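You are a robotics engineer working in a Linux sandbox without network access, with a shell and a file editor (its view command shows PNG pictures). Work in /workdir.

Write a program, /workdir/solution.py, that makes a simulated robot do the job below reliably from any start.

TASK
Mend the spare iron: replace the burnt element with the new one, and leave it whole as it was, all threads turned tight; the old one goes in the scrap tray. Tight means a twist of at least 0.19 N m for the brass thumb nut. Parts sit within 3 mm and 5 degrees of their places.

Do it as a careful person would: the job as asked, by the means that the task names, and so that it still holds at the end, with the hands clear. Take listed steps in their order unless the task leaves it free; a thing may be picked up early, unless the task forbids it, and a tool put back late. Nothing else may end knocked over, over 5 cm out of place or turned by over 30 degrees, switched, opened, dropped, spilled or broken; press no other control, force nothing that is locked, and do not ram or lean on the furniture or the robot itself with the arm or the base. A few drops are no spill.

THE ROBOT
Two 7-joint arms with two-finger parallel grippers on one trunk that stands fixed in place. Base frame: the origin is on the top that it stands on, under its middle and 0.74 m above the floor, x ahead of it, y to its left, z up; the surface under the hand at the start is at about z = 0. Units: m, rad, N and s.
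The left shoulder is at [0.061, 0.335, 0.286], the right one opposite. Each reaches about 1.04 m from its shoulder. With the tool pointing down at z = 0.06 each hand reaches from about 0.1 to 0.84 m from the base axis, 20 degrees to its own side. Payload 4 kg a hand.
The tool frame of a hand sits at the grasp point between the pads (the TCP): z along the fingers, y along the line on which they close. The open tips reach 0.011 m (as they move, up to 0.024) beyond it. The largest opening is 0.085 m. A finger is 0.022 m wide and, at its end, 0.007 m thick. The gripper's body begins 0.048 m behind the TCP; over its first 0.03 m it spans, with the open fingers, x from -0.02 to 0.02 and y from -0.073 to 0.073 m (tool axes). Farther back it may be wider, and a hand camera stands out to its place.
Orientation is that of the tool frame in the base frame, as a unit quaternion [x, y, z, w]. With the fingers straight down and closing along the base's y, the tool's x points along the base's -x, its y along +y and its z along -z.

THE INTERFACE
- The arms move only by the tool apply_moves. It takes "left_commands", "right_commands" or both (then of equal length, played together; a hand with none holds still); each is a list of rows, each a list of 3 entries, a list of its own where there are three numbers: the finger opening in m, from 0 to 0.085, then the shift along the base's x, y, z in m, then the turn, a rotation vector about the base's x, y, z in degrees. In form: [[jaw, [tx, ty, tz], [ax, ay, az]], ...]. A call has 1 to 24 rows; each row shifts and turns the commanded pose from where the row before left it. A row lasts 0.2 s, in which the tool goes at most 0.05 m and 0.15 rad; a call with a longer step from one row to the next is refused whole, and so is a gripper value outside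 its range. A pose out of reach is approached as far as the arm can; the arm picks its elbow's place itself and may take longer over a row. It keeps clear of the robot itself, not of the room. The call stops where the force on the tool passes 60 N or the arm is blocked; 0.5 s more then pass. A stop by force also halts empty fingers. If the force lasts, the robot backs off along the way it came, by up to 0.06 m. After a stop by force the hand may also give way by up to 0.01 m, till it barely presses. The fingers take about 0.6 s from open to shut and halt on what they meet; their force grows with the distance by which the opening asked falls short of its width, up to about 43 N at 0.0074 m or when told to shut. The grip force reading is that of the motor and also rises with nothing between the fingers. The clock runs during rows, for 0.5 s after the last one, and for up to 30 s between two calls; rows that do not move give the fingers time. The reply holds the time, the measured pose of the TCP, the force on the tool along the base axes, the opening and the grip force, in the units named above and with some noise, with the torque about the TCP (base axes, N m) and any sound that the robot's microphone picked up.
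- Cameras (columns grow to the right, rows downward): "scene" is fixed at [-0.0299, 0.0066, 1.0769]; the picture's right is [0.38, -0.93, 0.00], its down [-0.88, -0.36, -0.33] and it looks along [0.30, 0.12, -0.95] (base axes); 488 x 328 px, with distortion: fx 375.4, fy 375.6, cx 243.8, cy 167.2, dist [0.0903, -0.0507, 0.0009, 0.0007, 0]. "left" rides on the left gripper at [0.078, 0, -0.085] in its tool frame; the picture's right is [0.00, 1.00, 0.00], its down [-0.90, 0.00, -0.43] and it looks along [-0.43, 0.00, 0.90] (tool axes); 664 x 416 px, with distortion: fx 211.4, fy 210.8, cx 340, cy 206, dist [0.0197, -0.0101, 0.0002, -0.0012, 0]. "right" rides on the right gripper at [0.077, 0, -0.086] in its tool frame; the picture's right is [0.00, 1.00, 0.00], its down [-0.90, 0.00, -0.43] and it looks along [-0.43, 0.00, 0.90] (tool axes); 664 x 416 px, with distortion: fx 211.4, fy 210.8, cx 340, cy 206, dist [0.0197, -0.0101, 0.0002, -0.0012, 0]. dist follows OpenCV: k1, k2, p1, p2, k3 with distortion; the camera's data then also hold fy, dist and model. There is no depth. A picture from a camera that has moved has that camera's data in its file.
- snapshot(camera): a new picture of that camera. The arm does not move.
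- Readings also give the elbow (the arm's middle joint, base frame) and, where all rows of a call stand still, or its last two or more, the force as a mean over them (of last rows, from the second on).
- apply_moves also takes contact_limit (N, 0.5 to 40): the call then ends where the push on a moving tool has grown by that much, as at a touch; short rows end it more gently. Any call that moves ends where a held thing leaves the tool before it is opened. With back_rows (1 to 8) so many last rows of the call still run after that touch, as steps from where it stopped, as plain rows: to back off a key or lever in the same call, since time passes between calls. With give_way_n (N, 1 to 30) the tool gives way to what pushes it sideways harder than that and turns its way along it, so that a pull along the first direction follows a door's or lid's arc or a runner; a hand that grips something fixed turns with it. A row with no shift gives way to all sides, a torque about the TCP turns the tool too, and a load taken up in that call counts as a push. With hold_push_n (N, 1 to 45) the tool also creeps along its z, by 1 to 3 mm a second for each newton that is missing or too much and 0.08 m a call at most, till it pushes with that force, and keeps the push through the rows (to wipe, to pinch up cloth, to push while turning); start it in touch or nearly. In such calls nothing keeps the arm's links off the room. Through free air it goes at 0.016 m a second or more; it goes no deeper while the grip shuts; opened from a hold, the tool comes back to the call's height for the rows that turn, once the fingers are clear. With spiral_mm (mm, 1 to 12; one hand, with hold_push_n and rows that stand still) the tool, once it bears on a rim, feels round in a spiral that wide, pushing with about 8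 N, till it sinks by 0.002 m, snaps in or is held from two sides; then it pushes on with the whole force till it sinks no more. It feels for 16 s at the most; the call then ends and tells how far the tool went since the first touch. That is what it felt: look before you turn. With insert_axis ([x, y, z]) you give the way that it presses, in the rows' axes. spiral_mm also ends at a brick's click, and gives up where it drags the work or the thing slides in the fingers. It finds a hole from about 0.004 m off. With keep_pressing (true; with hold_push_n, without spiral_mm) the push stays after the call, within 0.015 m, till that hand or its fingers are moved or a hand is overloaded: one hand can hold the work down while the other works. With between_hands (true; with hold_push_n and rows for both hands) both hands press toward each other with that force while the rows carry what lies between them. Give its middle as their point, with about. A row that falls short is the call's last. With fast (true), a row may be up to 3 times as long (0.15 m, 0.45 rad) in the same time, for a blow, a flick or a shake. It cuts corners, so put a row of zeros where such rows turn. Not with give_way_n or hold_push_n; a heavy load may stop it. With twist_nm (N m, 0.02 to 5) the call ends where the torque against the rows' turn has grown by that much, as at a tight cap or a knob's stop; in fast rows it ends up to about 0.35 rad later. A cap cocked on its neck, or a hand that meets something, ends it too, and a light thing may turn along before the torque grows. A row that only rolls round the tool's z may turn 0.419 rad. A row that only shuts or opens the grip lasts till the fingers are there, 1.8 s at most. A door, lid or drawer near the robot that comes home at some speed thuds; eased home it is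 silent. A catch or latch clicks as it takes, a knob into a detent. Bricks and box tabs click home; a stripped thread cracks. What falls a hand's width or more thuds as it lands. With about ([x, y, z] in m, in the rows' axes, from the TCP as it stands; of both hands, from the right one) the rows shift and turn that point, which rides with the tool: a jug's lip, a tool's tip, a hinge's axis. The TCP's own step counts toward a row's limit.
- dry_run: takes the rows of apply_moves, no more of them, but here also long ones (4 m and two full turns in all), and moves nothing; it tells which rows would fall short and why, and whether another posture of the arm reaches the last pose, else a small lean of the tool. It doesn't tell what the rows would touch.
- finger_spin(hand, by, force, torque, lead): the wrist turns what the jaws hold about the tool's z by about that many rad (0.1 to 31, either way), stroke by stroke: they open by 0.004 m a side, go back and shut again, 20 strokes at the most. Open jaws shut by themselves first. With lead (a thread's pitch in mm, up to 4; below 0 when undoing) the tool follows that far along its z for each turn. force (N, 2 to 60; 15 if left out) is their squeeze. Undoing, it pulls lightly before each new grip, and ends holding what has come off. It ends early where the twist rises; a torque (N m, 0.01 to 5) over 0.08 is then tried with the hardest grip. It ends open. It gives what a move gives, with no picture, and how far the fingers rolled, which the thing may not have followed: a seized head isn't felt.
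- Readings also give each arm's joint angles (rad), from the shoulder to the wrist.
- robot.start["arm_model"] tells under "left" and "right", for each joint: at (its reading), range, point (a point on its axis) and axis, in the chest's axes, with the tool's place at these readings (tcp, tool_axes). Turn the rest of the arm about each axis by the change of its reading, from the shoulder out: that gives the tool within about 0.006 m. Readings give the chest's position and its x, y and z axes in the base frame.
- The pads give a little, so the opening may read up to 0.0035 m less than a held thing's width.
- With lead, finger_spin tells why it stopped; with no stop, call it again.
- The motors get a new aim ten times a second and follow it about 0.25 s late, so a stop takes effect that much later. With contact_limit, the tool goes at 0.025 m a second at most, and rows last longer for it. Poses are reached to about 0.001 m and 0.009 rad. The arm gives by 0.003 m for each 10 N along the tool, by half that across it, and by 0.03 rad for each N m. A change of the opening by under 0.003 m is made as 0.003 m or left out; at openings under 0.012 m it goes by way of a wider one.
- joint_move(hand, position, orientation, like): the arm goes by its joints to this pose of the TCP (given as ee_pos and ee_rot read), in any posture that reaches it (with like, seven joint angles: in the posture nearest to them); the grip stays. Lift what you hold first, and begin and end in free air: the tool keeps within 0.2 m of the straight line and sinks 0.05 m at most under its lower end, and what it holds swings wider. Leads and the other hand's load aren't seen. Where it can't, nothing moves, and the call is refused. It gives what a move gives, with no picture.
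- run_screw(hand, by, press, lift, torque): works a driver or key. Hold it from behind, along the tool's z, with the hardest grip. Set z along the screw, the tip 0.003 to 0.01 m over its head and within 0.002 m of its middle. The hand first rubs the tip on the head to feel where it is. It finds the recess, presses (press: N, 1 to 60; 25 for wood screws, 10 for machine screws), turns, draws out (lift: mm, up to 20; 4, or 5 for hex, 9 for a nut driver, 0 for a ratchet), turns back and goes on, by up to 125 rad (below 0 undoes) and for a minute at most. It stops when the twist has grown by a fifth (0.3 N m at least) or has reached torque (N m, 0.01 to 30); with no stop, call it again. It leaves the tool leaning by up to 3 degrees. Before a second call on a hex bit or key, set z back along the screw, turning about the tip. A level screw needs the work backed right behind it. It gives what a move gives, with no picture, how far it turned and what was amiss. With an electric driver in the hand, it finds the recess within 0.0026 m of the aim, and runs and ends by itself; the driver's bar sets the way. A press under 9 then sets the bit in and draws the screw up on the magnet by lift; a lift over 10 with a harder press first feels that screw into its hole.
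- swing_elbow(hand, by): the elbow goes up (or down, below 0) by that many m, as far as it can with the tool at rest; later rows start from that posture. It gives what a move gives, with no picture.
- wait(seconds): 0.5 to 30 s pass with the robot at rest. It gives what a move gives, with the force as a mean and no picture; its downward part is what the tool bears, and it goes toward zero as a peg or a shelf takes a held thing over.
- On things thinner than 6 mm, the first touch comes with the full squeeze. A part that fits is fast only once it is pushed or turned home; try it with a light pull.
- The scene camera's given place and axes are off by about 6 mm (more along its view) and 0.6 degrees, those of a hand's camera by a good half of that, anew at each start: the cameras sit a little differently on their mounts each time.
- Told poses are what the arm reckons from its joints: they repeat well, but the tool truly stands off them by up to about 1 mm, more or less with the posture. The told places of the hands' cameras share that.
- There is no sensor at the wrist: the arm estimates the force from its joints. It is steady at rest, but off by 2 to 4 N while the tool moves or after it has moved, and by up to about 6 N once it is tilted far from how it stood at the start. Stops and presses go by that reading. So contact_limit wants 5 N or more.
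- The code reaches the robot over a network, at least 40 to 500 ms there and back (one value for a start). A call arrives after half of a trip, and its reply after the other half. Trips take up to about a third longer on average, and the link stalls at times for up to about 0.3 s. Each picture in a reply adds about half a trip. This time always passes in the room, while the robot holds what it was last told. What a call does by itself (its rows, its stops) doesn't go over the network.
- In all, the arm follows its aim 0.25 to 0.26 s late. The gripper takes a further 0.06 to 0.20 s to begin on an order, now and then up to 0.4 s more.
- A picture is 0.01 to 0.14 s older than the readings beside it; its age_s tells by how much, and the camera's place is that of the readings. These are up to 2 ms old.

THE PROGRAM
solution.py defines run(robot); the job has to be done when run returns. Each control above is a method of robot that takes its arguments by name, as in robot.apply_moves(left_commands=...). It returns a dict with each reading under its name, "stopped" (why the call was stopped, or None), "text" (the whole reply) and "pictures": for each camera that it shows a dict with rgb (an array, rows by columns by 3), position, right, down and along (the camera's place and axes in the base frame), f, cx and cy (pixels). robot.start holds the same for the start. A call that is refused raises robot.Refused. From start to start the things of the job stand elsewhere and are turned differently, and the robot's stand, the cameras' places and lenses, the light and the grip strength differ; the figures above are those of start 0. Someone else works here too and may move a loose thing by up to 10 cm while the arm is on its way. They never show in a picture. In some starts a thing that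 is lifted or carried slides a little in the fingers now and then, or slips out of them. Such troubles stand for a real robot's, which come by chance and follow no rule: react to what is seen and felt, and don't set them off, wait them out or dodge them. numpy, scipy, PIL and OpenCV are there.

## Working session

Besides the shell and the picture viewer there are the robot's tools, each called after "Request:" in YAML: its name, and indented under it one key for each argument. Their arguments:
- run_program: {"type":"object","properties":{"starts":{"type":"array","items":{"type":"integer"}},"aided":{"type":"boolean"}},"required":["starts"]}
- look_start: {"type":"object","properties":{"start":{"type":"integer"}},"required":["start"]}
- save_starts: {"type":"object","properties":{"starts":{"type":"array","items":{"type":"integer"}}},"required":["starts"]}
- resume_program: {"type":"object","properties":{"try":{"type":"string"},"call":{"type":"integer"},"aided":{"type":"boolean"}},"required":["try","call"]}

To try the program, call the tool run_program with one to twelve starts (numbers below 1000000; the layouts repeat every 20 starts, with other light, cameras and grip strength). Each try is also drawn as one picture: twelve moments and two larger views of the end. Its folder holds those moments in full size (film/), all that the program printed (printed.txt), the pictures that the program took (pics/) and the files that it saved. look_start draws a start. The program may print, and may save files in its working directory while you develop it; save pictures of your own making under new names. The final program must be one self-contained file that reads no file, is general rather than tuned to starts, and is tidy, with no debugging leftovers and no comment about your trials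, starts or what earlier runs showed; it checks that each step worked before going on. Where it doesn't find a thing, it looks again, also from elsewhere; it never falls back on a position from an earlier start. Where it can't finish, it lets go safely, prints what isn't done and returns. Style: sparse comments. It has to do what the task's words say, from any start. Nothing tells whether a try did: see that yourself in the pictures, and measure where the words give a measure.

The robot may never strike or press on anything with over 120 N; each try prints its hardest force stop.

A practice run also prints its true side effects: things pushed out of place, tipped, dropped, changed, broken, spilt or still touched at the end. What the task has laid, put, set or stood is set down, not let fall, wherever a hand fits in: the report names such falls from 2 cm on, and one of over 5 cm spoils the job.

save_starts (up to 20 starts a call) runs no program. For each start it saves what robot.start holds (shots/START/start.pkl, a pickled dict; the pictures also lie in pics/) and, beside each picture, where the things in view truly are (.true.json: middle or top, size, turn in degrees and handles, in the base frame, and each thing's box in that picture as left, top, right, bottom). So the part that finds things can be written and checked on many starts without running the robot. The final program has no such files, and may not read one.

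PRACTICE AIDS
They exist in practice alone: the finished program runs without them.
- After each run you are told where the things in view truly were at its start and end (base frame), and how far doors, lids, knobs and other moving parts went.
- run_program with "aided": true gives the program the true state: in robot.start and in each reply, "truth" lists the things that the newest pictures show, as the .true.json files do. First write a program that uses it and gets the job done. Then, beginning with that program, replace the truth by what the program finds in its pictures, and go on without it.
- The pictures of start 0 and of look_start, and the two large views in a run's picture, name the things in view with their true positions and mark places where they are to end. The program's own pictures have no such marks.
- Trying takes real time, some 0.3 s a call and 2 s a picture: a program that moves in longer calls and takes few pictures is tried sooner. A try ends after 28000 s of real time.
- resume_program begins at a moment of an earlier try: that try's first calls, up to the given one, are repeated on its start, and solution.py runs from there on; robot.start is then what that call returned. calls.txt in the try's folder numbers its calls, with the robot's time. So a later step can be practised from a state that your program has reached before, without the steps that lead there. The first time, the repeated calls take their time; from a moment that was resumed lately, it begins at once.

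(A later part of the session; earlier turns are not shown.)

```bash
cd /workdir; cat src/d_find.py src/e_arm.py
```

```text
# ---------------------------------------------------------------- finding things

FLAT = (4, 4, 0.01, 0.01, 0.01, 3)
LEVEL = (4, 4, 1, 0.15, 0.15, 3)
UPRIGHT = (3, 3, 2, 0.01, 0.01, 0.01)
RESTING = (3, 3, 0.5, 0.01, 0.01, 0.01)
PINCHED = (2, 2, 2, 0.5, 0.5, 0.01)
LOOSE = (6, 6, 6, 6, 6, 6)
FALLEN = (4, 4, 4, 7, 3, 2)
TUMBLED = (2, 2, 2, 12, 12, 0.01)
CHANCE = np.random.default_rng(0)


def disc(radius):
    return cv2.getStructuringElement(cv2.MORPH_ELLIPSE, (2 * round(radius) + 1,) * 2)


def colour_tests(view, image):
    """How well each spot of a map passes each test, from 0 to 1; colours are taken against the table's."""
    def channels(rgb):
        r, g, b = np.moveaxis(np.log(rgb.clip(0) + np.float32(12)), -1, 0)
        return r - g, g - b, g

    def above(value, limit, blur):
        return np.clip((value - limit) / blur / 2 + 0.5, 0, 1)

    red, yellow, bright = channels(view.rgb[view.mask > 0][::7])
    wooden = (red > 0) & (red < 0.35) & (yellow > 0.08) & (yellow < 0.55) & (bright > np.percentile(bright, 35))
    table = [np.median(c[wooden]) for c in (red, yellow, bright)] if wooden.sum() > 50 else (0.15, 0.25, 5.2)
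    red, yellow, bright = (c - t for c, t in zip(channels(cv2.GaussianBlur(image, (0, 0), 0.7)), table))
    warm = above(red + yellow, -0.1, 0.08) * above(-red, -0.16, 0.04) * above(-yellow, -0.27, 0.05)
    bare = warm * above(bright, -0.9, 0.1)
    green = above(-red, 0.23, 0.06)
    return {'green': green, 'red': above(red, 0.4, 0.1),
            'brass': above(yellow, 0.25, 0.1) * above(-red, -0.35, 0.1), 'scorched': above(red, 0.01, 0.1),
            'bare': bare, 'not bare': (1 - bare) * (1 - green)}


@functools.lru_cache(4)
def brass_in(view):
    return colour_tests(view, view.rgb.astype(np.float32))['brass']


def nut_overlap(views, pose):
    """How nearly a nut in this pose and a patch of brass coincide in the pictures, from 0 to 1."""
    shares = []
    for view in views:
        brass, inside = brass_in(view), view.mask - view.without(pose.at(body) for body in NUT_BODIES).mask
        around = (cv2.dilate(inside, disc(6)) - inside) & view.mask
        shares.append(brass[inside > 0].sum() / (np.count_nonzero(inside) + brass[around > 0].sum() + 1))
    return np.mean(shares)


def colour_map(views, test, z, middle, reach, step):
    """The test's outcome over the plane at height z, from -1 to 1, and the map's points. Near views count most."""
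    total, count = 0, 1e-6
    for view in views:
        image, shown, points = view.from_above(z, middle, reach, step)
        distance = np.linalg.norm(points - view.camera.p, axis=2)
        weight = shown * (distance < 0.75) / distance ** 3
        total, count = total + weight * (2 * colour_tests(view, image)[test] - 1), count + weight
    return (total / count).astype(np.float32), points


def stencil(part, yaw, step):
    """Weights for a map: positive over the part's patches, negative round them."""
    half = int((part.radius + part.rim) / step) + 2
    inside = np.zeros((2 * half + 1,) * 2, np.uint8)
    for patch in part.patches:
        corners = ((patch - part.middle) @ rot_z(yaw).T)[:, :2] / step + half
        cv2.fillPoly(inside, [(corners * 16).round().astype(np.int32)], 1, shift=4)
    rim = (cv2.distanceTransform(1 - inside, cv2.DIST_L2, 3) < part.rim / step) & (inside == 0)
    return (inside / inside.sum() - rim / rim.sum()).astype(np.float32) / 2


def candidates(views, part, z, middle, reach, yaws):
    """Poses within reach of middle where the colours suit the part, the likeliest first."""
    step = 0.003 if part.radius > 0.05 else 0.0015
    evidence, points = colour_map(views, part.colour, z + part.face, middle, reach + part.radius + part.rim, step)
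    within = np.linalg.norm(points[..., :2] - middle[:2], axis=2) <= reach
    peaks = []
    for yaw in yaws:
        score = cv2.filter2D(evidence, -1, stencil(part, yaw, step), borderType=cv2.BORDER_CONSTANT) * within
        tops = np.argwhere((score > 0.15) & (score == cv2.dilate(score, np.ones((11, 11), np.uint8))))
        peaks += [(score[r, c], points[r, c], yaw) for r, c in tops]
    kept = []
    for score, point, yaw in sorted(peaks, key=lambda peak: -peak[0]):
        if all(np.linalg.norm(point - p) > 0.02 or abs(wrap(yaw - a)) > 25 for _, p, a in kept):
            kept.append((score, point, yaw))
            if len(kept) == 6:
                break
    return [(Pose([*point[:2], z], yaw=yaw) @ Pose(-part.middle), score) for score, point, yaw in kept]


def settle(views, shape, pose, spread, nudge=0.004):
    """Fits from the pose, then from poses round the best fit while that helps."""
    middle = shape.points.mean(0)
    best = fit(views, shape, pose, spread)
    for _ in range(4):
        before = best
        for x, y, yaw in ((2, 0, 0), (-2, 0, 0), (0, 1, 0), (0, -1, 0), (0, 0, 3), (0, 0, -3), (1, 0, 0), (-1, 0, 0)):
            if best.met > 0.8:
                return best
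            if abs(yaw) > 10 * spread[5]:
                continue
            start = pose @ Pose(middle + nudge * np.array([x, y, 0]), yaw=yaw) @ Pose(-middle)
            other = fit(views, shape, start, spread)
            if other.met > best.met + 0.03:
                best = other
        if best is before:
            break
        pose = best.pose if max(spread[3:5]) < 1 else Pose(best.pose.p, pose.R)
    return best


def edge_distances(view):
    """For each of eight directions, how many pixels each spot is from an edge that runs that way."""
    image = cv2.GaussianBlur(view.rgb, (0, 0), 0.9)
    dx, dy = (cv2.Sobel(image, cv2.CV_32F, *order) for order in ((1, 0), (0, 1)))
    across = np.arctan2((2 * dx * dy).sum(2), (dx * dx - dy * dy).sum(2)) / 2
    edges = cv2.Canny(image, 14, 28, L2gradient=True) > 0
    return np.array([cv2.distanceTransform(np.uint8(~edges | (abs(np.cos(across - way)) > 0.3)), cv2.DIST_L2, 3)
                     for way in np.arange(8) * np.pi / 8])


def likeness(view, distances, shape, places, turns, tolerance):
    """How well the shape meets the picture's edges in each of many poses."""
    every = len(shape.points) // 110 + 1
    points, tangents, facing = (field[::every] @ turns.inv().as_matrix()
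                                for field in (shape.points, shape.tangents, shape.facing))
    sight = view.camera.p - places[:, None] - points
    points += places[:, None] + shape.radius[::every, None] * unit(np.cross(tangents, sight))
    uv = view.project(points)
    du, dv = np.moveaxis(view.project(points + 1e-3 * tangents) - uv, -1, 0)
    u, v = np.moveaxis(uv.round().astype(int).clip(0, np.subtract(view.mask.shape[::-1], 1)), -1, 0)
    off = distances[np.round(np.arctan2(dv, du) * 8 / np.pi).astype(int) % 8, v, u]
    seen = (view.mask[v, u] > 0) & ((sight * facing).sum(2) >= 0)
    return (seen * (np.exp(-(off / tolerance) ** 2) - 0.3)).sum(1)


def rummage(views, shape, places, turns, spread, bonus=lambda places, turns: 0):
    """Breeds many guessed poses into a few that meet the pictures' edges, and fits these. Returns the fits."""
    def scores(tolerance):
        parts = [slice(k, k + 2000) for k in range(0, len(places), 2000)]
        return bonus(places, turns) + sum(
            np.concatenate([likeness(view, edges, shape, places[k], turns[k], tolerance) for k in parts])
            for view, edges in zip(views, distances))

    distances, middle = [edge_distances(view) for view in views], shape.points.mean(0)
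    best = np.argsort(-scores(4))
    for parents, scale in ((250, 1), (125, 0.7), (60, 0.5), (30, 0.3), (15, 0.2)):
        brood = 3000 // parents
        noise = CHANCE.normal(size=(parents, brood, 6)) * spread * scale
        noise[:, 0] = 0
        index, noise = np.repeat(best[:parents], brood), noise.reshape(-1, 6)
        middles = places[index] + turns[index].apply(middle + noise[:, :3] * MM)
        turns = turns[index] * Rotation.from_rotvec(noise[:, 3:], degrees=True)
        places = middles - turns.apply(middle)
        score = scores(1 + 2 * scale).reshape(parents, brood)
        best = (score.argmax(1) + brood * np.arange(parents))[np.argsort(-score.max(1))]
    return [fit(views, shape, Pose(places[k], turns[k].as_matrix()), spread, (3, 2, 2)) for k in best]


def calibrate(views, mat):
    """Works out how a hand's camera sits on its mount from several views of the mat."""
    spread = np.array([0.005] * 3 + [0.008] * 3 + [0.01, 0.01, 0.0004, 0.001, 0.001, 0.05, 0.2])
    x = np.zeros(13)

    def placed(x):
        for view in views:
            view.set_mount(x[:6])
        return Pose(mat.p + x[6:9], rot(x[9:12]) @ mat.R)

    for reach in (20, 14, 10, 6, 4, 3, 2, 2):
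        pose = placed(x)
        traces = [trace(view, MAT.shape, pose, reach) for view in views]
        weight = np.concatenate([t[3] for t in traces])

        def residuals(change):
            trial = placed(x + change)
            miss = [misses(view, MAT.shape, trial, t) for view, t in zip(views, traces)]
            return np.concatenate(miss) + x[12] + change[12], 4 * weight

        x = x + solve(residuals, 13, (x, spread), reach / 4)
    met = np.sum((abs(residuals(np.zeros(13))[0]) < 0.5) & (weight > 0.3))
    return x[:6], placed(x).level(0), met


# ---------------------------------------------------------------- the arms

DOWN = np.diag([-1.0, 1.0, -1.0])
UPPER_ARM, FOREARM, HAND, TIPS = 0.4208, 0.3143, 0.3095, 0.024
TRAVEL_HEIGHT, WIDE_OPEN = 0.18, 0.085
STILL = [0.0, 0.0, 0.0]
HAND_CORNERS = np.array([(x, side * y, z) for side in (1, -1)
                         for x, y, z in ((0, 0.03, 0.02), (0, 0.075, -0.048), (0.1, 0.02, -0.07))])


def hand_at(point, yaw, tilt=0):
    return Pose(point, rot_z(yaw) @ rot_y(tilt) @ DOWN)


def grip_on(part, turn=0, tilt=0):
    """The hand's pose in the part's frame. Unturned, the camera is on the heel's side; tilt leans away from it."""
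    lean = np.radians(tilt)
    tips = part.grip + rot_z(turn) @ [-0.006 * np.tan(lean), 0, 0.011 * abs(np.sin(lean))]
    return hand_at(tips, turn, tilt) @ Pose([0, 0, -TIPS])


def hand_points(opening):
    """Corners of the gripper, its camera and the wrist, in the tool frame."""
    wrist = [(x, y, z) for z in (-0.1, -0.15, -0.2, -0.25) for x, y in circle(0, 0, 0.048, 6)]
    camera = [(x, y, -0.07) for x in (0.06, 0.1) for y in (-0.025, 0, 0.025)]
    return np.vstack([*gripper_bodies(opening), wrist, camera])


def resting(nut, hold):
    """The most upright pose on the table in which a nut held like this can be let go, and its drawbacks."""
    options = []
    for tilt in range(-30, 46, 5):
        hand = hand_at(STILL, 0, tilt)
        pose = hand @ hold
        floor, attitude = nut.at(pose)[0][:, 2].min(), 90 * round(pose.tilt / 90)
        fall = max(0, floor + 0.002 - hand.at([[-0.011, 0, TIPS], [0.011, 0, TIPS]])[:, 2].min())
        lean = abs(pose.tilt - attitude)
        drawbacks = attitude / 60 + (lean / 22) ** 4 + lean / 100 + 0.1 * fall / MM + abs(tilt) / 600
        options.append((pose.moved((fall - floor) * UP), drawbacks))
    return min(options, key=lambda option: option[1])


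def nut_grips():
    """Grips across a nut's rim from any side and by its faces, each with its worth."""
    ways = [hand_at(NUT_HEAD, 0, tilt) for tilt in range(0, 360, 15)]
    ways += [Pose(0.007 * UP, rot([side * np.pi / 2, 0, 0]) @ DOWN) for side in (1, -1)]
    head = NUT_HEAD + np.outer(np.linspace(-0.005, 0.005, 11), UP)
    for way, x, z in itertools.product(ways, (0, -3, 3, -6, 6), (5, 3, 1, -1, -2)):
        grip = way @ Pose([x * MM, 0, z * MM - TIPS])
        across, _, deep = grip.inv().at(head).T
        covered = np.clip(np.minimum(0.011 - abs(across), TIPS - deep) / 0.003, 0, 1).mean()
        if covered > 0.3:
            yield grip, 0.8 * covered - 0.02 * abs(x) - resting(NUTS[0], grip.inv())[1]


def azimuth(v):
    return np.degrees(np.arctan2(v[1], v[0]))


def gap(a, b):
    """The distance and the angle between two poses."""
    return np.linalg.norm(a.p - b.p), np.degrees(np.linalg.norm(rotvec(a.R @ b.R.T)))


def near(a, b, distance, angle):
    return all(np.less(gap(a, b), (distance, angle)))


def between(a, b, share):
    return Pose(a.p + (b.p - a.p) * share, rot(rotvec(b.R @ a.R.T) * share) @ a.R)


def line(a, b, step=0.04):
    distance, angle = gap(a, b)
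    count = int(max(distance / step, angle / 7.5)) + 1
    return [between(a, b, s) for s in np.arange(1, count + 1) / count]


def within_reach(wrist):
    """Places of the wrist, from the shoulder, that are easy to reach and near these."""
    x, y, z = wrist.T
    least = np.sqrt(np.maximum(0.27 ** 2, 0.37 ** 2 - (z - UPPER_ARM) ** 2))
    most = np.sqrt(np.maximum(0.68 ** 2 - z ** 2, 0.16))
    scale = np.clip(np.hypot(x, y), least, most) / np.hypot(x, y)
    return np.array([x * scale, y * scale, z]).T


def rows_along(places, turns):
    """Poses along a finely sampled way, a row's length apart."""
    angles = np.degrees((turns[1:] * turns[:-1].inv()).magnitude())
    effort = np.cumsum([0, *np.maximum(np.linalg.norm(np.diff(places, axis=0), axis=1) / 0.038, angles / 7) + 1e-6])
    marks = np.linspace(0, effort[-1], int(effort[-1]) + 2)
    points = np.array([np.interp(marks, effort, column) for column in places.T]).T
    return [Pose(point, R) for point, R in zip(points, Slerp(effort, turns)(marks).as_matrix())]


class Arm:
    """One arm. pose is where the hand is measured to be, aim where it was told to go."""

    def __init__(self, robot, side):
        self.robot, self.side = robot, side
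        self.sign = 1 if side == 'left' else -1
        points = np.array(robot.start['arm_model'][side]['point'])
        self.shoulder = robot.start['chest position'] + np.array([*points[0, :2], points[1, 2]])
        self.mount = np.zeros(6)
        self.load, self.hold, self.girth = None, None, None
        self.balks = 0
        self.note(robot.start)
        self.aim, self.jaw = self.pose, min(self.width, WIDE_OPEN)

    def note(self, reply):
        def reading(name):
            return np.array(reply[f'{self.side}_{name}'], float)

        self.pose = Pose(reading('ee_pos'), Rotation.from_quat(reading('ee_rot')).as_matrix())
        self.width, self.joints, self.elbow = float(reading('grip_width')), reading('joint angles'), reading('elbow')
        self.force = reading('mean force' if f'{self.side}_mean force' in reply else 'wrist_force')

    def call(self, control, aim=None, **arguments):
        """Runs one of the robot's controls, which should end at the aim. Returns why it was stopped, if it was."""
        try:
            reply = getattr(self.robot, control)(**arguments)
        except self.robot.Refused as refusal:
            raise Trouble(f'the robot refused: {refusal}') from None
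        self.note(reply)
        self.aim = aim if aim and not reply['stopped'] and near(aim, self.pose, 0.0025, 2) else self.pose
        return reply['stopped']

    def wrist(self, pose):
        return pose.p - HAND * pose.R[:, 2] - self.shoulder

    def roll(self, pose):
        """How far the hand is rolled from the middle of its range."""
        return (pose.yaw - azimuth(self.wrist(pose))) % 360 - 180

    def rolled(self, point, roll):
        return hand_at(point, azimuth(point - self.shoulder) + roll - 180)

    def comfort(self, *poses):
        """1 where all the poses are easy to reach, 0 at the arm's limits. An arm that has balked grows warier."""
        worst, other = np.inf, np.array([0.02, -2 * self.shoulder[1]])
        for pose in poses:
            wrist = self.wrist(pose)
            stretch, fold = np.linalg.norm(wrist), np.linalg.norm(wrist - UPPER_ARM * UP)
            nearest = wrist[:2] * np.clip(other @ wrist[:2] / (wrist[:2] @ wrist[:2]), 0, 1)
            twist, pitch, roll = np.abs(np.degrees(self.posture(pose)[4:]))
            pitch = max(pitch, np.degrees(self.posture(self.eased(pose.at_height(TRAVEL_HEIGHT)))[5]))
            worst = min(worst, (stretch - 0.24) / 0.07, (0.72 - stretch) / 0.07, (fold - 0.32) / 0.06,
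                        (np.linalg.norm(other - nearest) - 0.11) / 0.05,
                        (100 - twist) / 25, (114 - pitch) / 12, (172 - roll) / 25)
        return min(1.0, worst - 0.25 * min(self.balks, 2))

    def comfort_over(self, *points):
        return self.comfort(*(self.rolled(point + height * UP, 0) for point in points for height in (TIPS, 0.08)))

    def eased(self, pose):
        """A pose near this one that is easy to reach."""
        pose = pose.moved(within_reach(self.wrist(pose)) - self.wrist(pose))
        roll = self.roll(pose)
        return pose.turned(np.clip(roll, -165, 165) - roll)

    def posture(self, pose):
        """The joint angles with the elbow up."""
        wrist, a, b = self.wrist(pose), UPPER_ARM, FOREARM
        stretch = min(0.73, max(0.2, np.linalg.norm(wrist), abs(wrist[2])))
        lean = np.arccos(wrist[2] / stretch) - np.arccos((a * a + stretch ** 2 - b * b) / (2 * a * stretch))
        bend = np.pi - np.arccos((a * a + b * b - stretch ** 2) / (2 * a * b))
        turn = np.arctan2(wrist[1], wrist[0])
        hand = (rot(turn * UP) @ rot([0, lean + bend, 0])).T @ pose.R
        twist, roll = np.arctan2(hand[1, 2], hand[0, 2]), np.arctan2(hand[2, 1], hand[2, 0])
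        return np.array([-self.sign * turn, lean, 0, bend, self.sign * twist, np.arccos(hand[2, 2]), -self.sign * roll])

    def follow(self, path, **options):
        """Moves through the poses, one to a row. Returns why it was stopped, if it was."""
        for first in range(0, len(path), 24):
            poses = [self.aim] + path[first:first + 24]
            shifts = np.diff(np.round([pose.p - self.aim.p for pose in poses], 4), axis=0).round(4)
            turns = [np.degrees(rotvec(b.R @ a.R.T)).round(3) for a, b in zip(poses, poses[1:])]
            rows = [[self.jaw, shift.tolist(), turn.tolist()] for shift, turn in zip(shifts, turns)]
            stopped = self.call('apply_moves', poses[-1], **{f'{self.side}_commands': rows}, **options)
            if stopped:
                return stopped
            if shifts.any() or np.any(turns):
                self.aim = between(self.aim, self.pose, 0.2)
            if not near(self.aim, poses[-1], 0.012, 2):
                return 'it fell short'
        return None

    def glide(self, path):
        stopped = self.follow(path)
        if stopped:
            self.check_load()
            self.balks += 1
            raise Trouble(f'the {self.side} arm was stopped: {stopped}')

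    def go(self, target, step=0.04):
        for _ in range(3):
            self.glide(line(self.aim, target, step))
            if near(self.pose, target, 0.0025, 2):
                return
        self.balks += 1
        raise Trouble(f'the {self.side} arm falls short of {target.p.round(3)}')

    def feel(self, target, limit=8):
        """Goes to the target unless it touches something twice at the same place. Returns how far it fell short."""
        last = None
        for _ in range(5):
            start, way = self.aim, target.p - self.aim.p
            if not self.follow(line(start, target, 0.004), contact_limit=limit):
                return 0.0
            self.check_load()
            self.aim = between(start, target, np.clip((self.pose.p - start.p) @ way / (way @ way), 0, 1))
            short = np.linalg.norm(target.p - self.aim.p)
            if short < 0.002 or last is not None and abs(short - last) < 0.0015:
                break
            last = short
            self.rise(-0.003 * np.sign(way[2]))
        return short

    def rise(self, height, step=0.02):
        self.glide(line(self.aim, self.aim.moved(height * UP), step))

    def back_off(self, distance):
        self.glide(line(self.aim, self.aim @ Pose([0, 0, -distance]), 0.02))

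    def spin(self, degrees):
        count = int(abs(degrees) / 23) + 1
        self.glide([self.aim.turned(degrees * (k + 1) / count) for k in range(count)])

    def route(self, target, height, detour):
        """The hand's places and orientations on a way round the shoulder at this height.

        detour moves two points of the straight way: the wrist along x, y and z, and the roll.
        """
        roll = self.roll(self.aim)
        roll += 360 * round((-self.sign * np.degrees(self.joints[6]) - roll) / 360)
        knots = np.linspace([*self.wrist(self.aim), roll], [*self.wrist(target), self.roll(target)], 4)
        knots[1:3] = (knots[1:3] + detour).clip([0.1, -1, -1, -165], [1, 1, 1, 165])
        s = np.linspace(0, 1, 91)
        way = np.array([np.interp(s, np.linspace(0, 1, 4), column) for column in knots.T]).T
        leans = Slerp([0, 1], Rotation.from_matrix([end.turned(-end.yaw).R for end in (self.aim, target)]))(s)
        way[:, 2] = np.maximum(way[:, 2], height - HAND * leans.apply(UP)[:, 2] - self.shoulder[2])
        wrists = within_reach(way[:, :3])
        turns = Rotation.from_rotvec(np.outer(azimuth(wrists.T) + way[:, 3] - 180, UP), degrees=True) * leans
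        return self.shoulder + wrists + HAND * turns.apply(UP), turns

    def raise_elbow(self):
        low = self.shoulder[2] + UPPER_ARM * np.cos(self.posture(self.pose)[1]) - self.elbow[2]
        if low > 0.015:
            self.call('swing_elbow', hand=self.side, by=float(low))

    def contorted(self):
        return self.joints[5] < 0 or self.joints[1] < 0 < self.posture(self.pose)[1]

    def unfold(self):
        """Brings the raised arm into an easy posture."""
        target = hand_at([0.38, self.sign * 0.35, 0.25], 180)
        try:
            self.call('joint_move', hand=self.side, position=target.p.tolist(), like=self.posture(target).tolist(),
                      orientation=Rotation.from_matrix(target.R).as_quat().tolist())
        except Trouble:
            self.go(self.eased(target.at_height(self.pose.p[2])))

    def straighten(self):
        """Takes the empty hand up, easing the wrist if it has to, and unfolds the arm."""
        above = self.aim.at_height(0.25)
        if self.follow(line(self.aim, above, 0.02)):
            yaw = above.yaw + 0.25 * self.sign * np.degrees(self.joints[6])
            self.follow(line(self.aim, self.eased(hand_at(above.p, yaw))))
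        if self.pose.p[2] > 0.2:
            self.unfold()

    def grip(self, jaw):
        if jaw != self.jaw:
            self.jaw = float(jaw)
            self.follow([self.aim])

    def weigh(self):
        self.follow([self.aim] * 3)
        return self.force[2]

    def check_load(self):
        if self.load and abs(self.width - self.girth) > 0.006:
            raise Trouble(f'the {self.load.name} slipped')

    def look(self):
        picture = self.robot.snapshot(camera=self.side)['pictures'][self.side]
        return View(picture, self.pose, self.width, self.mount)
```

```bash
cd /workdir; cat src/f_bench.py
```

```text
# ---------------------------------------------------------------- the bench

LOOKOUTS = [(0.35, 0.33), (0.35, -0.33), (0.33, 0.1), (0.33, -0.1), (0.26, -0.6), (0.26, 0.6)]
MAP_MIDDLE, MAP_REACH, MAP_STEP = np.array([0.3, 0.0, 0.0]), 0.7, 0.002
WIDEST_DETOUR = np.array([0.1, 0.1, 0, 90])
POST = prism(circle(0, 0, 60), 0, 400)
NUT_GRIPS = list(nut_grips())


def cell(points):
    """The rows and columns of points in the table's map."""
    index = ((np.asarray(points)[..., :2] - MAP_MIDDLE[:2] + MAP_REACH) / MAP_STEP).round().astype(int)
    index = index.clip(0, round(2 * MAP_REACH / MAP_STEP))
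    return index[..., 1], index[..., 0]


def paint(image, points, value):
    cv2.fillConvexPoly(image, cv2.convexHull(np.stack(cell(points)[::-1], 1).astype(np.int32)), value)


def distances(image):
    return cv2.distanceTransform(image.astype(np.uint8), cv2.DIST_L2, 5) * MAP_STEP


def in_sight(heights, eye, point):
    ray = np.linspace(point, eye, 60)
    return np.all(heights[cell(ray)] < ray[:, 2])


def sunk(points, places, turns, heights):
    """How deep these points of a thing lie in what is under them, for each of many poses."""
    points = places[:, None] + points @ turns.inv().as_matrix()
    return np.quantile(heights[cell(points)] - points[..., 2], 0.97, axis=1)


def other_nut(nut):
    return NUTS[1 - NUTS.index(nut)]


def apart(part, a, b):
    """The farthest that a point of the part lies between two poses."""
    if part in NUTS:
        return np.linalg.norm(a.p - b.p)
    return np.linalg.norm(a.at(part.footprint) - b.at(part.footprint), axis=1).max()


class Bench:
    """Knows where things are, and moves them."""

    def __init__(self, robot):
        self.arms = [Arm(robot, 'left'), Arm(robot, 'right')]
        self.busy = None
        self.lost = None
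        self.where = {}
        self.iron = None
        self.table = np.ones((cell([9, 9])[0] + 1,) * 2, np.uint8)

    def use(self, arm):
        other, self.busy = self.busy, arm
        if other not in (None, arm):
            self.travel(other, hand_at([0.26, other.sign * 0.66, 0.24], other.sign * 60 - 180))
        return arm

    def heights(self, held=None, margin=0.0):
        """A map of how high things stand. What is neither table nor known is taken to rise steeply."""
        image = np.minimum(0.3, 3 * distances(1 - self.table))
        image[:, :cell(MAP_MIDDLE + 0.1)[1]] = 0
        bodies = [body for part, pose in self.where.items() if part is not held for body in part.at(pose)]
        bodies += [POST + base * [1, 1, 0] for base in (UP, *(arm.shoulder for arm in self.arms))]
        if self.iron:
            bodies += [self.iron.at(body) for body in SOLE_BODIES]
        for body in sorted(bodies, key=lambda body: body[:, 2].max()):
            paint(image, body, body[:, 2].max())
        return cv2.dilate(image, disc(margin / MAP_STEP))

    def travel(self, arm, target):
        """Takes the hand and its load over everything to the target; a load stays as low as is safe."""
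        if near(arm.aim.at_height(0), target.at_height(0), 0.02, 20):
            return arm.go(target)
        if arm.contorted() and not arm.load:
            arm.straighten()
        corners, levels = HAND_CORNERS, [TRAVEL_HEIGHT]
        if arm.load:
            corners = np.vstack([corners, arm.hold.at(arm.load.spots - arm.load.sag * UP)])
            levels = max(-(corners @ end.R[2]).min() for end in (arm.aim, target)) + np.array([0.085, 0.12, 0.15])
        heights = self.heights(arm.load, 0.025)
        best = np.inf, None, None
        for k, level in sorted(itertools.product(range(300), levels), key=lambda way: way[0] + 2500 * way[1]):
            places, turns = arm.route(target, level, CHANCE.normal(size=(2, 4)) * WIDEST_DETOUR * k / 300)
            points = places[:, None] + corners @ turns.inv().as_matrix()
            strides = np.linalg.norm(np.gradient(points, axis=0), axis=2) / 0.004
            depth = np.max(strides * (heights[cell(points)] + 0.012 - points[..., 2]).clip(0), 1).sum()
            if depth < 0.9 * best[0]:
                best = depth, places, turns
            if depth < 0.01:
                break
        path = [arm.aim] + rows_along(*best[1:])
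        arm.glide([pose for a, b in zip(path, path[1:]) for pose in line(a, b)])
        arm.raise_elbow()
        if not near(arm.pose, target, 0.002, 1.5):
            arm.go(target)

    def lookouts(self, point):
        """Views of the table from over a point, then from one place after another."""
        for x, y in [point[:2], *sorted(LOOKOUTS, key=lambda spot: np.hypot(*(point[:2] - spot)))]:
            arm = self.use(min(self.arms, key=lambda arm: abs(y - arm.shoulder[1]) - 0.3 * (arm is self.busy)))
            arm.grip(WIDE_OPEN)
            self.travel(arm, arm.eased(hand_at([np.clip(x, 0.2, 0.36), y, 0.2], 180)))
            yield arm.look()

    def handiest(self, *points):
        """The arm that works best at all these points."""
        return max(self.arms, key=lambda arm: arm.comfort_over(*points) + 0.05 * (arm is self.busy))

    def look_round(self, point, height, arm=None):
        """Views of a point from three sides, from this height over it or as much more as keeps the hand clear."""
        arm, views = self.use(arm or self.handiest(point)), []
        arm.grip(WIDE_OPEN)
        heights = self.heights(margin=0.02)
        for roll in np.array([-115, 0, 115]) + CHANCE.uniform(-35, 35):
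            hand = arm.eased(arm.rolled(point + height * UP, roll))
            points = hand.at(hand_points(WIDE_OPEN))
            self.travel(arm, hand.moved(np.clip(heights[cell(points)] + 0.015 - points[:, 2], 0, 0.12).max() * UP))
            views.append(arm.look())
        return views

    def survey(self):
        views = {}
        for arm in self.arms:
            arm.unfold()
            views[arm] = [arm.look()]
        self.busy = self.arms[0]
        seen = [view for own in views.values() for view in own]
        more = self.lookouts(MAP_MIDDLE)
        while not (found := candidates(seen, MAT, 0, MAP_MIDDLE, 0.35, range(0, 180, 4))):
            seen.append(next(more, None))
            if seen[-1] is None:
                raise Trouble('the mat is nowhere to be seen')
        self.where = {MAT: found[0][0]}
        for arm in self.arms[::-1]:
            self.calibrate(self.use(arm), views[arm])
        self.iron = self.iron_on(self.where[MAT], views[self.busy][1:])
        if self.iron is None:
            raise Trouble('the iron is not on its mat')
        for part in (BURNT, PLATE, COVER, *NUTS):
            self.where[part] = self.home(part)
        seen = [view for own in views.values() for view in own]
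        for part in (TRAY, NEW):
            if not self.pick_out(part, seen):
                self.search(part)
        self.map_table(seen)

    def calibrate(self, arm, views):
        for _ in range(3):
            mat = self.where[MAT]
            for shift, yaw, tilt in (((0, -0.02, 0.18), -90, 0), ((0.05, 0, 0.19), 180, 20), ((0, 0.03, 0.18), 95, 0)):
                self.travel(arm, arm.eased(hand_at(mat.p + shift, yaw, tilt)))
                views.append(arm.look())
            found = candidates(views[-3:], MAT, 0, mat.p, 0.15, range(0, 180, 2))
            if found:
                mount, self.where[MAT], met = calibrate(views, found[0][0])
                if met > 120:
                    arm.mount = mount
                    return
            del views[1:]
        raise Trouble(f'the {arm.side} camera does not make out the mat')

    @staticmethod
    def iron_on(mat, views):
        best = best_of(settle(views, COVER.shape, mat.turned(yaw) @ Pose([-0.103, 0, COVER.seat]), FLAT)
                       for yaw in (0, 180))
        return best.pose.level(SOLE_TOP) if best.met > 0.45 else None

    def find_iron(self):
        shape, z, least = (COVER.shape, COVER.seat, 0.58) if self.on_iron(COVER) else (SOLE, SOLE_TOP, 0.72)
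        for view in self.lookouts(self.iron.at(COVER.middle)):
            result = settle([view], shape, self.iron.at_height(z), FLAT)
            if not result.sure(least):
                turns = Rotation.from_rotvec(np.outer(CHANCE.normal(self.iron.yaw, 15, 20000), UP), degrees=True)
                middles = self.iron.at_height(z).at(COVER.middle + CHANCE.uniform(-0.11, 0.11, (20000, 3)) * [1, 1, 0])
                results = rummage([view], shape, middles - turns.apply(COVER.middle), turns, FLAT)
                result = max(results, key=lambda result: result.met * min(result.shown, 0.4))
            if result.sure(least):
                stayed = self.match(MAT, [view], self.where[MAT])
                self.move_iron(result.pose)
                self.where[MAT] = best_of([stayed, self.match(MAT, [view], self.where[MAT])]).pose.level(0)
                return
        raise Trouble('the iron is nowhere to be seen')

    def move_iron(self, pose):
        """Brings the iron's pose up to date, and with it that of all that is on it."""
        pose = pose.level(SOLE_TOP)
        for part in [part for part in self.where if part is MAT or part is not TRAY and self.on_iron(part)]:
            self.where[part] = pose @ self.iron.inv() @ self.where[part]
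        self.iron = pose

    def home(self, part):
        """The part's place on the iron."""
        hole = HOLES[NUTS.index(part)] if part in NUTS else HOLES[0]
        return (self.iron @ Pose(hole)).at_height(part.seat)

    def on_iron(self, part):
        return apart(part, self.where[part], self.home(part)) < 0.012 and self.where[part].tilt < 20

    def hide(self, views, parts):
        bodies = [body for part in parts for body in part.at(self.where[part], 0.008)]
        return [view.without(bodies) for view in views]

    def map_table(self, views):
        """Marks where the table is, bare or under the known things."""
        bare = colour_map(self.hide(views, self.where), 'bare', 0, MAP_MIDDLE, MAP_REACH, MAP_STEP)[0]
        table = (bare > 0.1).astype(np.uint8)
        for part, pose in self.where.items():
            paint(table, part.at(pose, 0.015)[0], 1)
        table = cv2.morphologyEx(cv2.medianBlur(table, 5), cv2.MORPH_OPEN, disc(0.015 / MAP_STEP))
        regions = cv2.connectedComponents(table)[1]
        self.table = (regions == regions[cell(self.where[MAT].p)]).astype(np.uint8)

    def pick_out(self, part, views):
        """Looks for the part lying flat, all over these views."""
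        def clarity(view):
            points = pose.at(part.shape.points)
            return view.shows(view.project(points)).mean() ** 2 / np.linalg.norm(points.mean(0) - view.camera.p)

        beneath = (MAT, TRAY) if part is BURNT else (MAT,)
        others = [other for other in self.where if other not in (part, *beneath)]
        yaws = range(0, 180 if part is TRAY else 360, 4)
        found = []
        for pose, score in candidates(self.hide(views, others), part, 0, MAP_MIDDLE, 0.6, yaws):
            view = max(views, key=clarity)
            result = self.match(part, [view], pose) if score > 0.35 else Fit()
            if result.sure() and result.shown > 0.35 and not self.mistaken(part, result.pose, view):
                found.append((score + result.met, result.pose))
                if score + result.met > 1.4:
                    break
        if found:
            self.where[part] = max(found, key=lambda entry: entry[0])[1]
        return bool(found)

    def make_out(self, part, views):
        """Looks for a large part round its last place, lying flat or leaning in any way on what is there."""
        outer, last, count = self.heights(part), self.where[part], 40000
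        inner = cv2.erode(outer, disc(4))
        angles = CHANCE.uniform(-1, 1, (count, 3)) * [0, 45, 80] * CHANCE.random((count, 1)) ** 0.5
        angles[:, 0] = CHANCE.normal(last.yaw, 12, count)
        turns = Rotation.from_euler('ZYX', angles, degrees=True)
        places = last.at(part.middle) + CHANCE.normal(0, 0.025, (count, 3)) - turns.apply(part.middle)
        for k, heights in enumerate((inner, outer)):
            places[k::2, 2] += sunk(part.border, places[k::2], turns[k::2], heights)
        places[:, 2] += CHANCE.uniform(-0.15, 0.045, count).clip(0)
        results = [result for result in rummage(views, part.shape, places, turns, FALLEN)
                   if sunk(part.border, result.pose.p[None], Rotation.from_matrix(result.pose.R[None]), inner) < 0.005]
        poses = [best_of(results).pose] if results else []
        poses += [self.where[part]] if self.pick_out(part, views) else []
        result = best_of(self.match(part, views, pose) for pose in poses)
        if result.sure(0.52):
            self.where[part] = result.pose
        return result.sure(0.52)

    def spot_nut(self, nut, views):
        """Takes a close look at whatever brass these views show."""
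        heights, found, tried = self.heights(nut), [], []
        for view in self.hide(views, [other_nut(nut)]):
            for z in (0.005, nut.seat):
                found += [(score, pose.p) for pose, score in candidates([view], nut, z, MAP_MIDDLE, 0.6, [0])
                          if self.table[cell(pose.p)] and (heights[cell(pose.p)] > 0.04) == (z > 0.04)]
        for _, point in sorted(found, key=lambda entry: -entry[0]):
            fresh = all(np.linalg.norm(point - other) > 0.02 for other in tried)
            if fresh and len(tried) < 3 and self.handiest(point).comfort_over(point) > -0.3:
                tried.append(point)
                if self.inspect(nut, self.look_round(point, 0.08), point):
                    return True
        return False

    def inspect(self, nut, views, point):
        """Works out where exactly a nut lies near the point, and which way up."""
        def plausible(places, turns):
            points = places[:, None] + corners @ turns.inv().as_matrix()
            on_brass = sum(view.sample(cv2.erode(brass_in(view), disc(1)), view.project(points)) for view in views)
            depth = (floor[cell(points)].clip(0, MAT_TOP) - points[..., 2]).max(1)
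            return on_brass.sum(1) - 10 * (depth / MM).clip(1)

        floor, corners, count = cv2.erode(self.heights(nut), disc(1)), np.vstack(NUT_BODIES), 12000
        clear = [view for view in views if in_sight(floor, view.camera.p, point + 0.02 * UP)]
        views = clear if len(clear) > 1 else views
        tilts = CHANCE.choice([0, 90, 90, 180], count) + CHANCE.normal(0, 25, count) * (CHANCE.random(count) < 0.4)
        turns = Rotation.from_euler('ZY', np.transpose([CHANCE.uniform(0, 360, count), tilts]), degrees=True)
        places = point + NUT_HEAD + CHANCE.normal(0, 0.007, (count, 3)) - turns.apply(NUT_HEAD)
        places[::2, 2] += sunk(corners, places[::2], turns[::2], floor)
        results = rummage(views, nut.shape, places, turns, TUMBLED, plausible)
        pose = max(results, key=lambda result: result.met + 2 * nut_overlap(views, result.pose)).pose
        attitude = 90 * round(pose.tilt / 90)
        turn = rot_z(azimuth(pose.R[:, 2])) @ rot_y(attitude if abs(pose.tilt - attitude) < 12 else pose.tilt)
        result = self.match(nut, views, Pose(pose.at(NUT_HEAD), turn) @ Pose(-NUT_HEAD))
        found = result.sure() and apart(nut, result.pose, self.where[other_nut(nut)]) > 0.012
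        if found:
            self.where[nut] = result.pose
        return found

    @staticmethod
    def mistaken(part, pose, view):
        """Whether what lies there has the colour of the other element."""
        if part not in (BURNT, NEW):
            return False
        scorched = colour_map([view], 'scorched', pose.p[2], pose.at(part.middle), 0.025, 0.002)[0].mean()
        return scorched < -0.5 if part is BURNT else scorched > 0.5

    def search(self, part):
        """Looks for the part round its last place, then all over the table."""
        point = self.where[part].at(part.middle) * [1, 1, 0] if part in self.where else MAP_MIDDLE
        fresh, views, lookouts = self.look_round(point.clip([0.25, -1, 0]), 0.2), [], self.lookouts(point)
        if part in self.where and part not in (TRAY, *NUTS) and self.make_out(part, fresh):
            return
        while fresh:
            views += fresh
            if self.spot_nut(part, fresh) if part in NUTS else self.pick_out(part, views):
                return
            fresh = list(itertools.islice(lookouts, 1))
        raise Trouble(f'the {part.name} is nowhere to be seen')

    def free_spot(self, arm, wish, *grips):
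        """The place nearest to the wish where the load has room, and so has the hand in this grip and these others."""
        part = arm.load
        heights, low = self.heights(part, 0.012), distances((self.heights(part) < 0.001) & (self.table > 0))
        ticks = np.arange(-0.5, 0.5, 0.005)
        shifts = np.array([(x, y, 0) for x in ticks for y in ticks if abs(x) < 0.3])
        shifts = shifts[np.argsort(np.linalg.norm(shifts, axis=1))]
        for turn in (0, 45, -45, 90, -90, 135, -135, 180):
            place = Pose(wish.at(part.middle), yaw=turn) @ Pose(-wish.at(part.middle)) @ wish
            hands = [place @ grip for grip in (arm.hold.inv(), *grips)]
            points = np.vstack([hand.at(hand_points(arm.girth + 0.022)) for hand in hands])
            room = shifts[low[cell(place.at(part.spots) + shifts[:, None])].min(1) > 0.015]
            for shift in room[np.all(heights[cell(points + room[:, None])] <= (points[:, 2] - 0.01).clip(0), 1)]:
                if arm.comfort(*(hand.moved(shift + z * UP) for hand in hands for z in (0, 0.06))) > 0.4:
                    return place.moved(shift)
        raise Trouble(f'there is no room for the {part.name}')

    def plan(self, part, targets, turns=(0,), tilts=(0,)):
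        """The arm, grip and target that make the easiest way from where the part lies, and whether that way is open.

        The first of the turns is preferred.
        """
        def merit(arm, turn, tilt, target):
            grip = grip_on(part, turn, tilt)
            ends = [pose @ grip for pose in (self.where[part], target)]
            comfort = arm.comfort(*ends, *(end.moved(0.055 * UP) for end in ends))
            points = ends[0].at(hand_points(part.girth(grip) + 0.022))
            room = min(0, np.min(points[:, 2] + 0.005 - heights[cell(points)]))
            liking = 0.07 * (turn == turns[0]) + 0.03 * (arm is self.busy) - 0.012 * abs(tilt)
            return comfort > 0.05, room, min(comfort, 0.5) + 0.1 * comfort + liking

        heights = self.heights(part, 0.008)
        best = max(itertools.product(self.arms, turns, tilts, targets), key=lambda option: merit(*option))
        return best[0], grip_on(part, *best[1:3]), best[3], merit(*best)[:2] == (True, 0)

    def plan_nut(self, nut, handy):
        """The arm and grip that best let the nut be stood upright, and whether the handy arm then holds it squarely."""
        def square(arm, grip):
            return arm is handy and grip.tilt > 179 and np.hypot(*grip.p[:2]) < MM

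        def merit(arm, grip, worth):
            hand = self.where[nut] @ grip
            points = hand.at(hand_points(nut.girth(grip) + 0.012))
            clash = sum(cost * np.any(heights[cell(points)] + 0.0025 > points[:, 2]) for heights, cost in maps)
            comfort = min(0.4, arm.comfort(hand, hand.moved(0.055 * UP)))
            ease = 4 * comfort + hand.tilt / 600 - abs(arm.roll(hand)) / 2000
            return worth - clash + ease + 0.3 * (arm is handy) + (clash < 1 and square(arm, grip))

        maps = [(self.heights(nut, margin), cost) for margin, cost in ((0, 6), (0.002, 1.8), (0.006, 0.15))]
        grips = [(Pose(STILL, yaw=yaw) @ grip, worth) for yaw in range(0, 360, 15) for grip, worth in NUT_GRIPS]
        grips = [(grip, worth) for grip, worth in grips if (self.where[nut] @ grip).tilt > 148]
        arm, grip, _ = max(((arm, *way) for way in grips for arm in self.arms), key=lambda option: merit(*option))
        return arm, grip, square(arm, grip)

    @staticmethod
    def match(part, views, pose):
        """Fits the part as it was, or else as leaning otherwise."""
        if part in NUTS:
            place, met, shown = settle(views, part.shape.turned(pose.R), Pose(pose.p), RESTING)
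            pose = Pose(place.p, pose.R)
            return Fit(pose, max(met, (met + nut_overlap(views, pose)) / 2), shown)
        if part is COVER:
            views = [view.without([pose.at(COVER_BAR)]) for view in views]
        result = settle(views, part.shape, pose, LEVEL)
        if 0.25 < result.met < 0.7:
            loose = settle(views, part.shape, pose, LOOSE)
            result = loose if loose.met > result.met + 0.12 else result
        pose, met, shown = result
        return Fit(pose if pose.tilt > 2 else pose.level(pose.at(part.grip * [1, 1, 0])[2]), met, shown)

    def refit(self, part, views):
        """Brings the part's pose up to date. Returns how far it has moved, or None if it is not there."""
        result = self.match(part, views, self.where[part])
        moved = apart(part, self.where[part], result.pose)
        if not result.sure():
            return 0.0 if result.sure(0.42) and moved < 0.002 else None
        self.where[part] = result.pose
        return moved

    def take(self, arm, part, grip):
        """Grips the part. Returns False if it has turned up somewhere else instead."""
        self.use(arm).grip(part.girth(grip) + (0.012 if part in NUTS else 0.022))
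        for distance in (0.05, 0.0):
            for _ in range(3):
                target = self.where[part] @ grip @ Pose([0, 0, -distance])
                if distance:
                    self.travel(arm, target)
                elif arm.feel(target) > 0.003:
                    arm.back_off(0.05)
                    self.lost = part
                    raise Trouble(f'something is in the way of the {part.name}')
                moved = self.refit(part, [arm.look()])
                if moved is None or moved > 0.008:
                    arm.back_off(0.05 - distance)
                    if moved is None or part in NUTS:
                        self.search(part)
                    return False
                if moved < 0.004 if distance else near(arm.pose, self.where[part] @ grip, 0.0015, 1):
                    break
        arm.grip(0)
        if abs(arm.width - part.girth(grip)) > 0.004:
            arm.grip(part.girth(grip) + 0.012)
            arm.back_off(0.05)
            self.lost = part
            raise Trouble(f'the fingers missed the {part.name}')
        arm.load, arm.hold, arm.girth = part, grip.inv(), arm.width
        return True

    def check_hold(self, arm):
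        """Measures how the part sits in the fingers, where it may have slid down or tipped. Returns its pose."""
        def merit(result):
            return (result.met - 0.35) * result.shown

        def guess(slide, tip=0):
            return (arm.pose @ Pose(STILL, rot_y(tip)) @ arm.hold).moved(-slide * MM * UP)

        arm.check_load()
        part, view = arm.load, arm.look()
        if part in NUTS:
            fits = (settle([view], part.held, guess(slide), PINCHED, 0.003) for slide in (0, 3, 6, 9, -3))
        else:
            view = view.without(self.where[MAT].at(bar) for bar in MAT_RIM)
            spread = (3, 2, 2, 3 if part is COVER else 0.1, 3, 1)
            fits = (fit([view], part.held, guess(slide, tip), spread, (4, 3, 2, 2))
                    for slide in (0, 4, 8, 12, 16, 20, -5) for tip in (0, -2, 2, -4, 4, -7, 7))
        result = next(fits)
        while result.met < (0.72 if part in NUTS else 0.8) and (other := next(fits, None)):
            result = other if merit(other) > merit(result) + 0.015 else result
        if not result.sure():
            raise Trouble(f'the {part.name} is not where the fingers should hold it')
        arm.hold, self.where[part] = arm.pose.inv() @ result.pose, result.pose
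        return result.pose

    def clearing(self, arm):
        """How far the load has to rise to clear the studs, or else what it lies on."""
        body = arm.load.at(arm.pose @ arm.hold)[0]
        by_studs = np.linalg.norm((self.iron.at(HOLES)[:, None] - body)[..., :2], axis=2).min() < 0.05
        return (STUD_TOP + 0.015 if by_studs else 0.04) - body[:, 2].min()

    def lift(self, arm):
        part, start, height = arm.load, arm.aim, max(0.018, self.clearing(arm))
        covers = part is PLATE and self.on_iron(part)
        if arm.feel(start.moved(0.015 * UP), 20) > 0.003:
            self.put_back(arm, start)
            raise Trouble(f'the {part.name} is stuck')
        if covers and self.element_clings(arm):
            self.put_back(arm, start)
            raise Trouble(f'the element clings to the {part.name}')
        arm.rise(height - 0.015, 0.008)
        self.check_hold(arm)

    def element_clings(self, arm):
        """Whether the element's block, seen through the plate's window, has come up with the plate."""
        view, plate = arm.look(), arm.pose @ arm.hold
        stayed, followed = (fit([view], BLOCK, plate.at_height(z), (1, 1, 1, 0.01, 0.01, 0.01), (4, 3, 2, 2)).met
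                            for z in (SOLE_TOP, plate.p[2] - 0.003))
        return followed > max(stayed + 0.1, 0.6)

    def put_back(self, arm, start):
        arm.feel(start)
        self.release(arm)

    def release(self, arm):
        part, arm.load = arm.load, None
        self.where[part] = arm.pose @ arm.hold
        arm.grip(arm.width + (0.008 if part in NUTS else 0.014))
        arm.back_off(0.05)

    def carry(self, arm, target, height):
        """Brings the load to this height over the target pose and measures the hold there."""
        self.travel(arm, self.hand_for(arm, target, height))
        self.check_hold(arm)

    @staticmethod
    def hand_for(arm, target, height=0.0):
        return (target @ arm.hold.inv()).moved(height * UP)

    def set_down(self, arm, target):
        part = arm.load
        self.carry(arm, target, 0.04)
        arm.go(self.hand_for(arm, target, 0.037))
        short = arm.feel(self.hand_for(arm, target, -0.001))
        if short > 0.005 and (self.check_hold(arm).at(part.middle) - target.at(part.middle))[2] > 0.004:
            paint(self.table, part.at(target)[0], 0)
            raise Trouble(f'something lies where the {part.name} was to go')
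        self.release(arm)
        self.where[part] = target.level(self.heights(part)[cell(target.at(part.middle))])
        if target.tilt > 20 or arm.pose.tilt < 140 or self.refit(part, [arm.look()]) is None:
            self.search(part)
```

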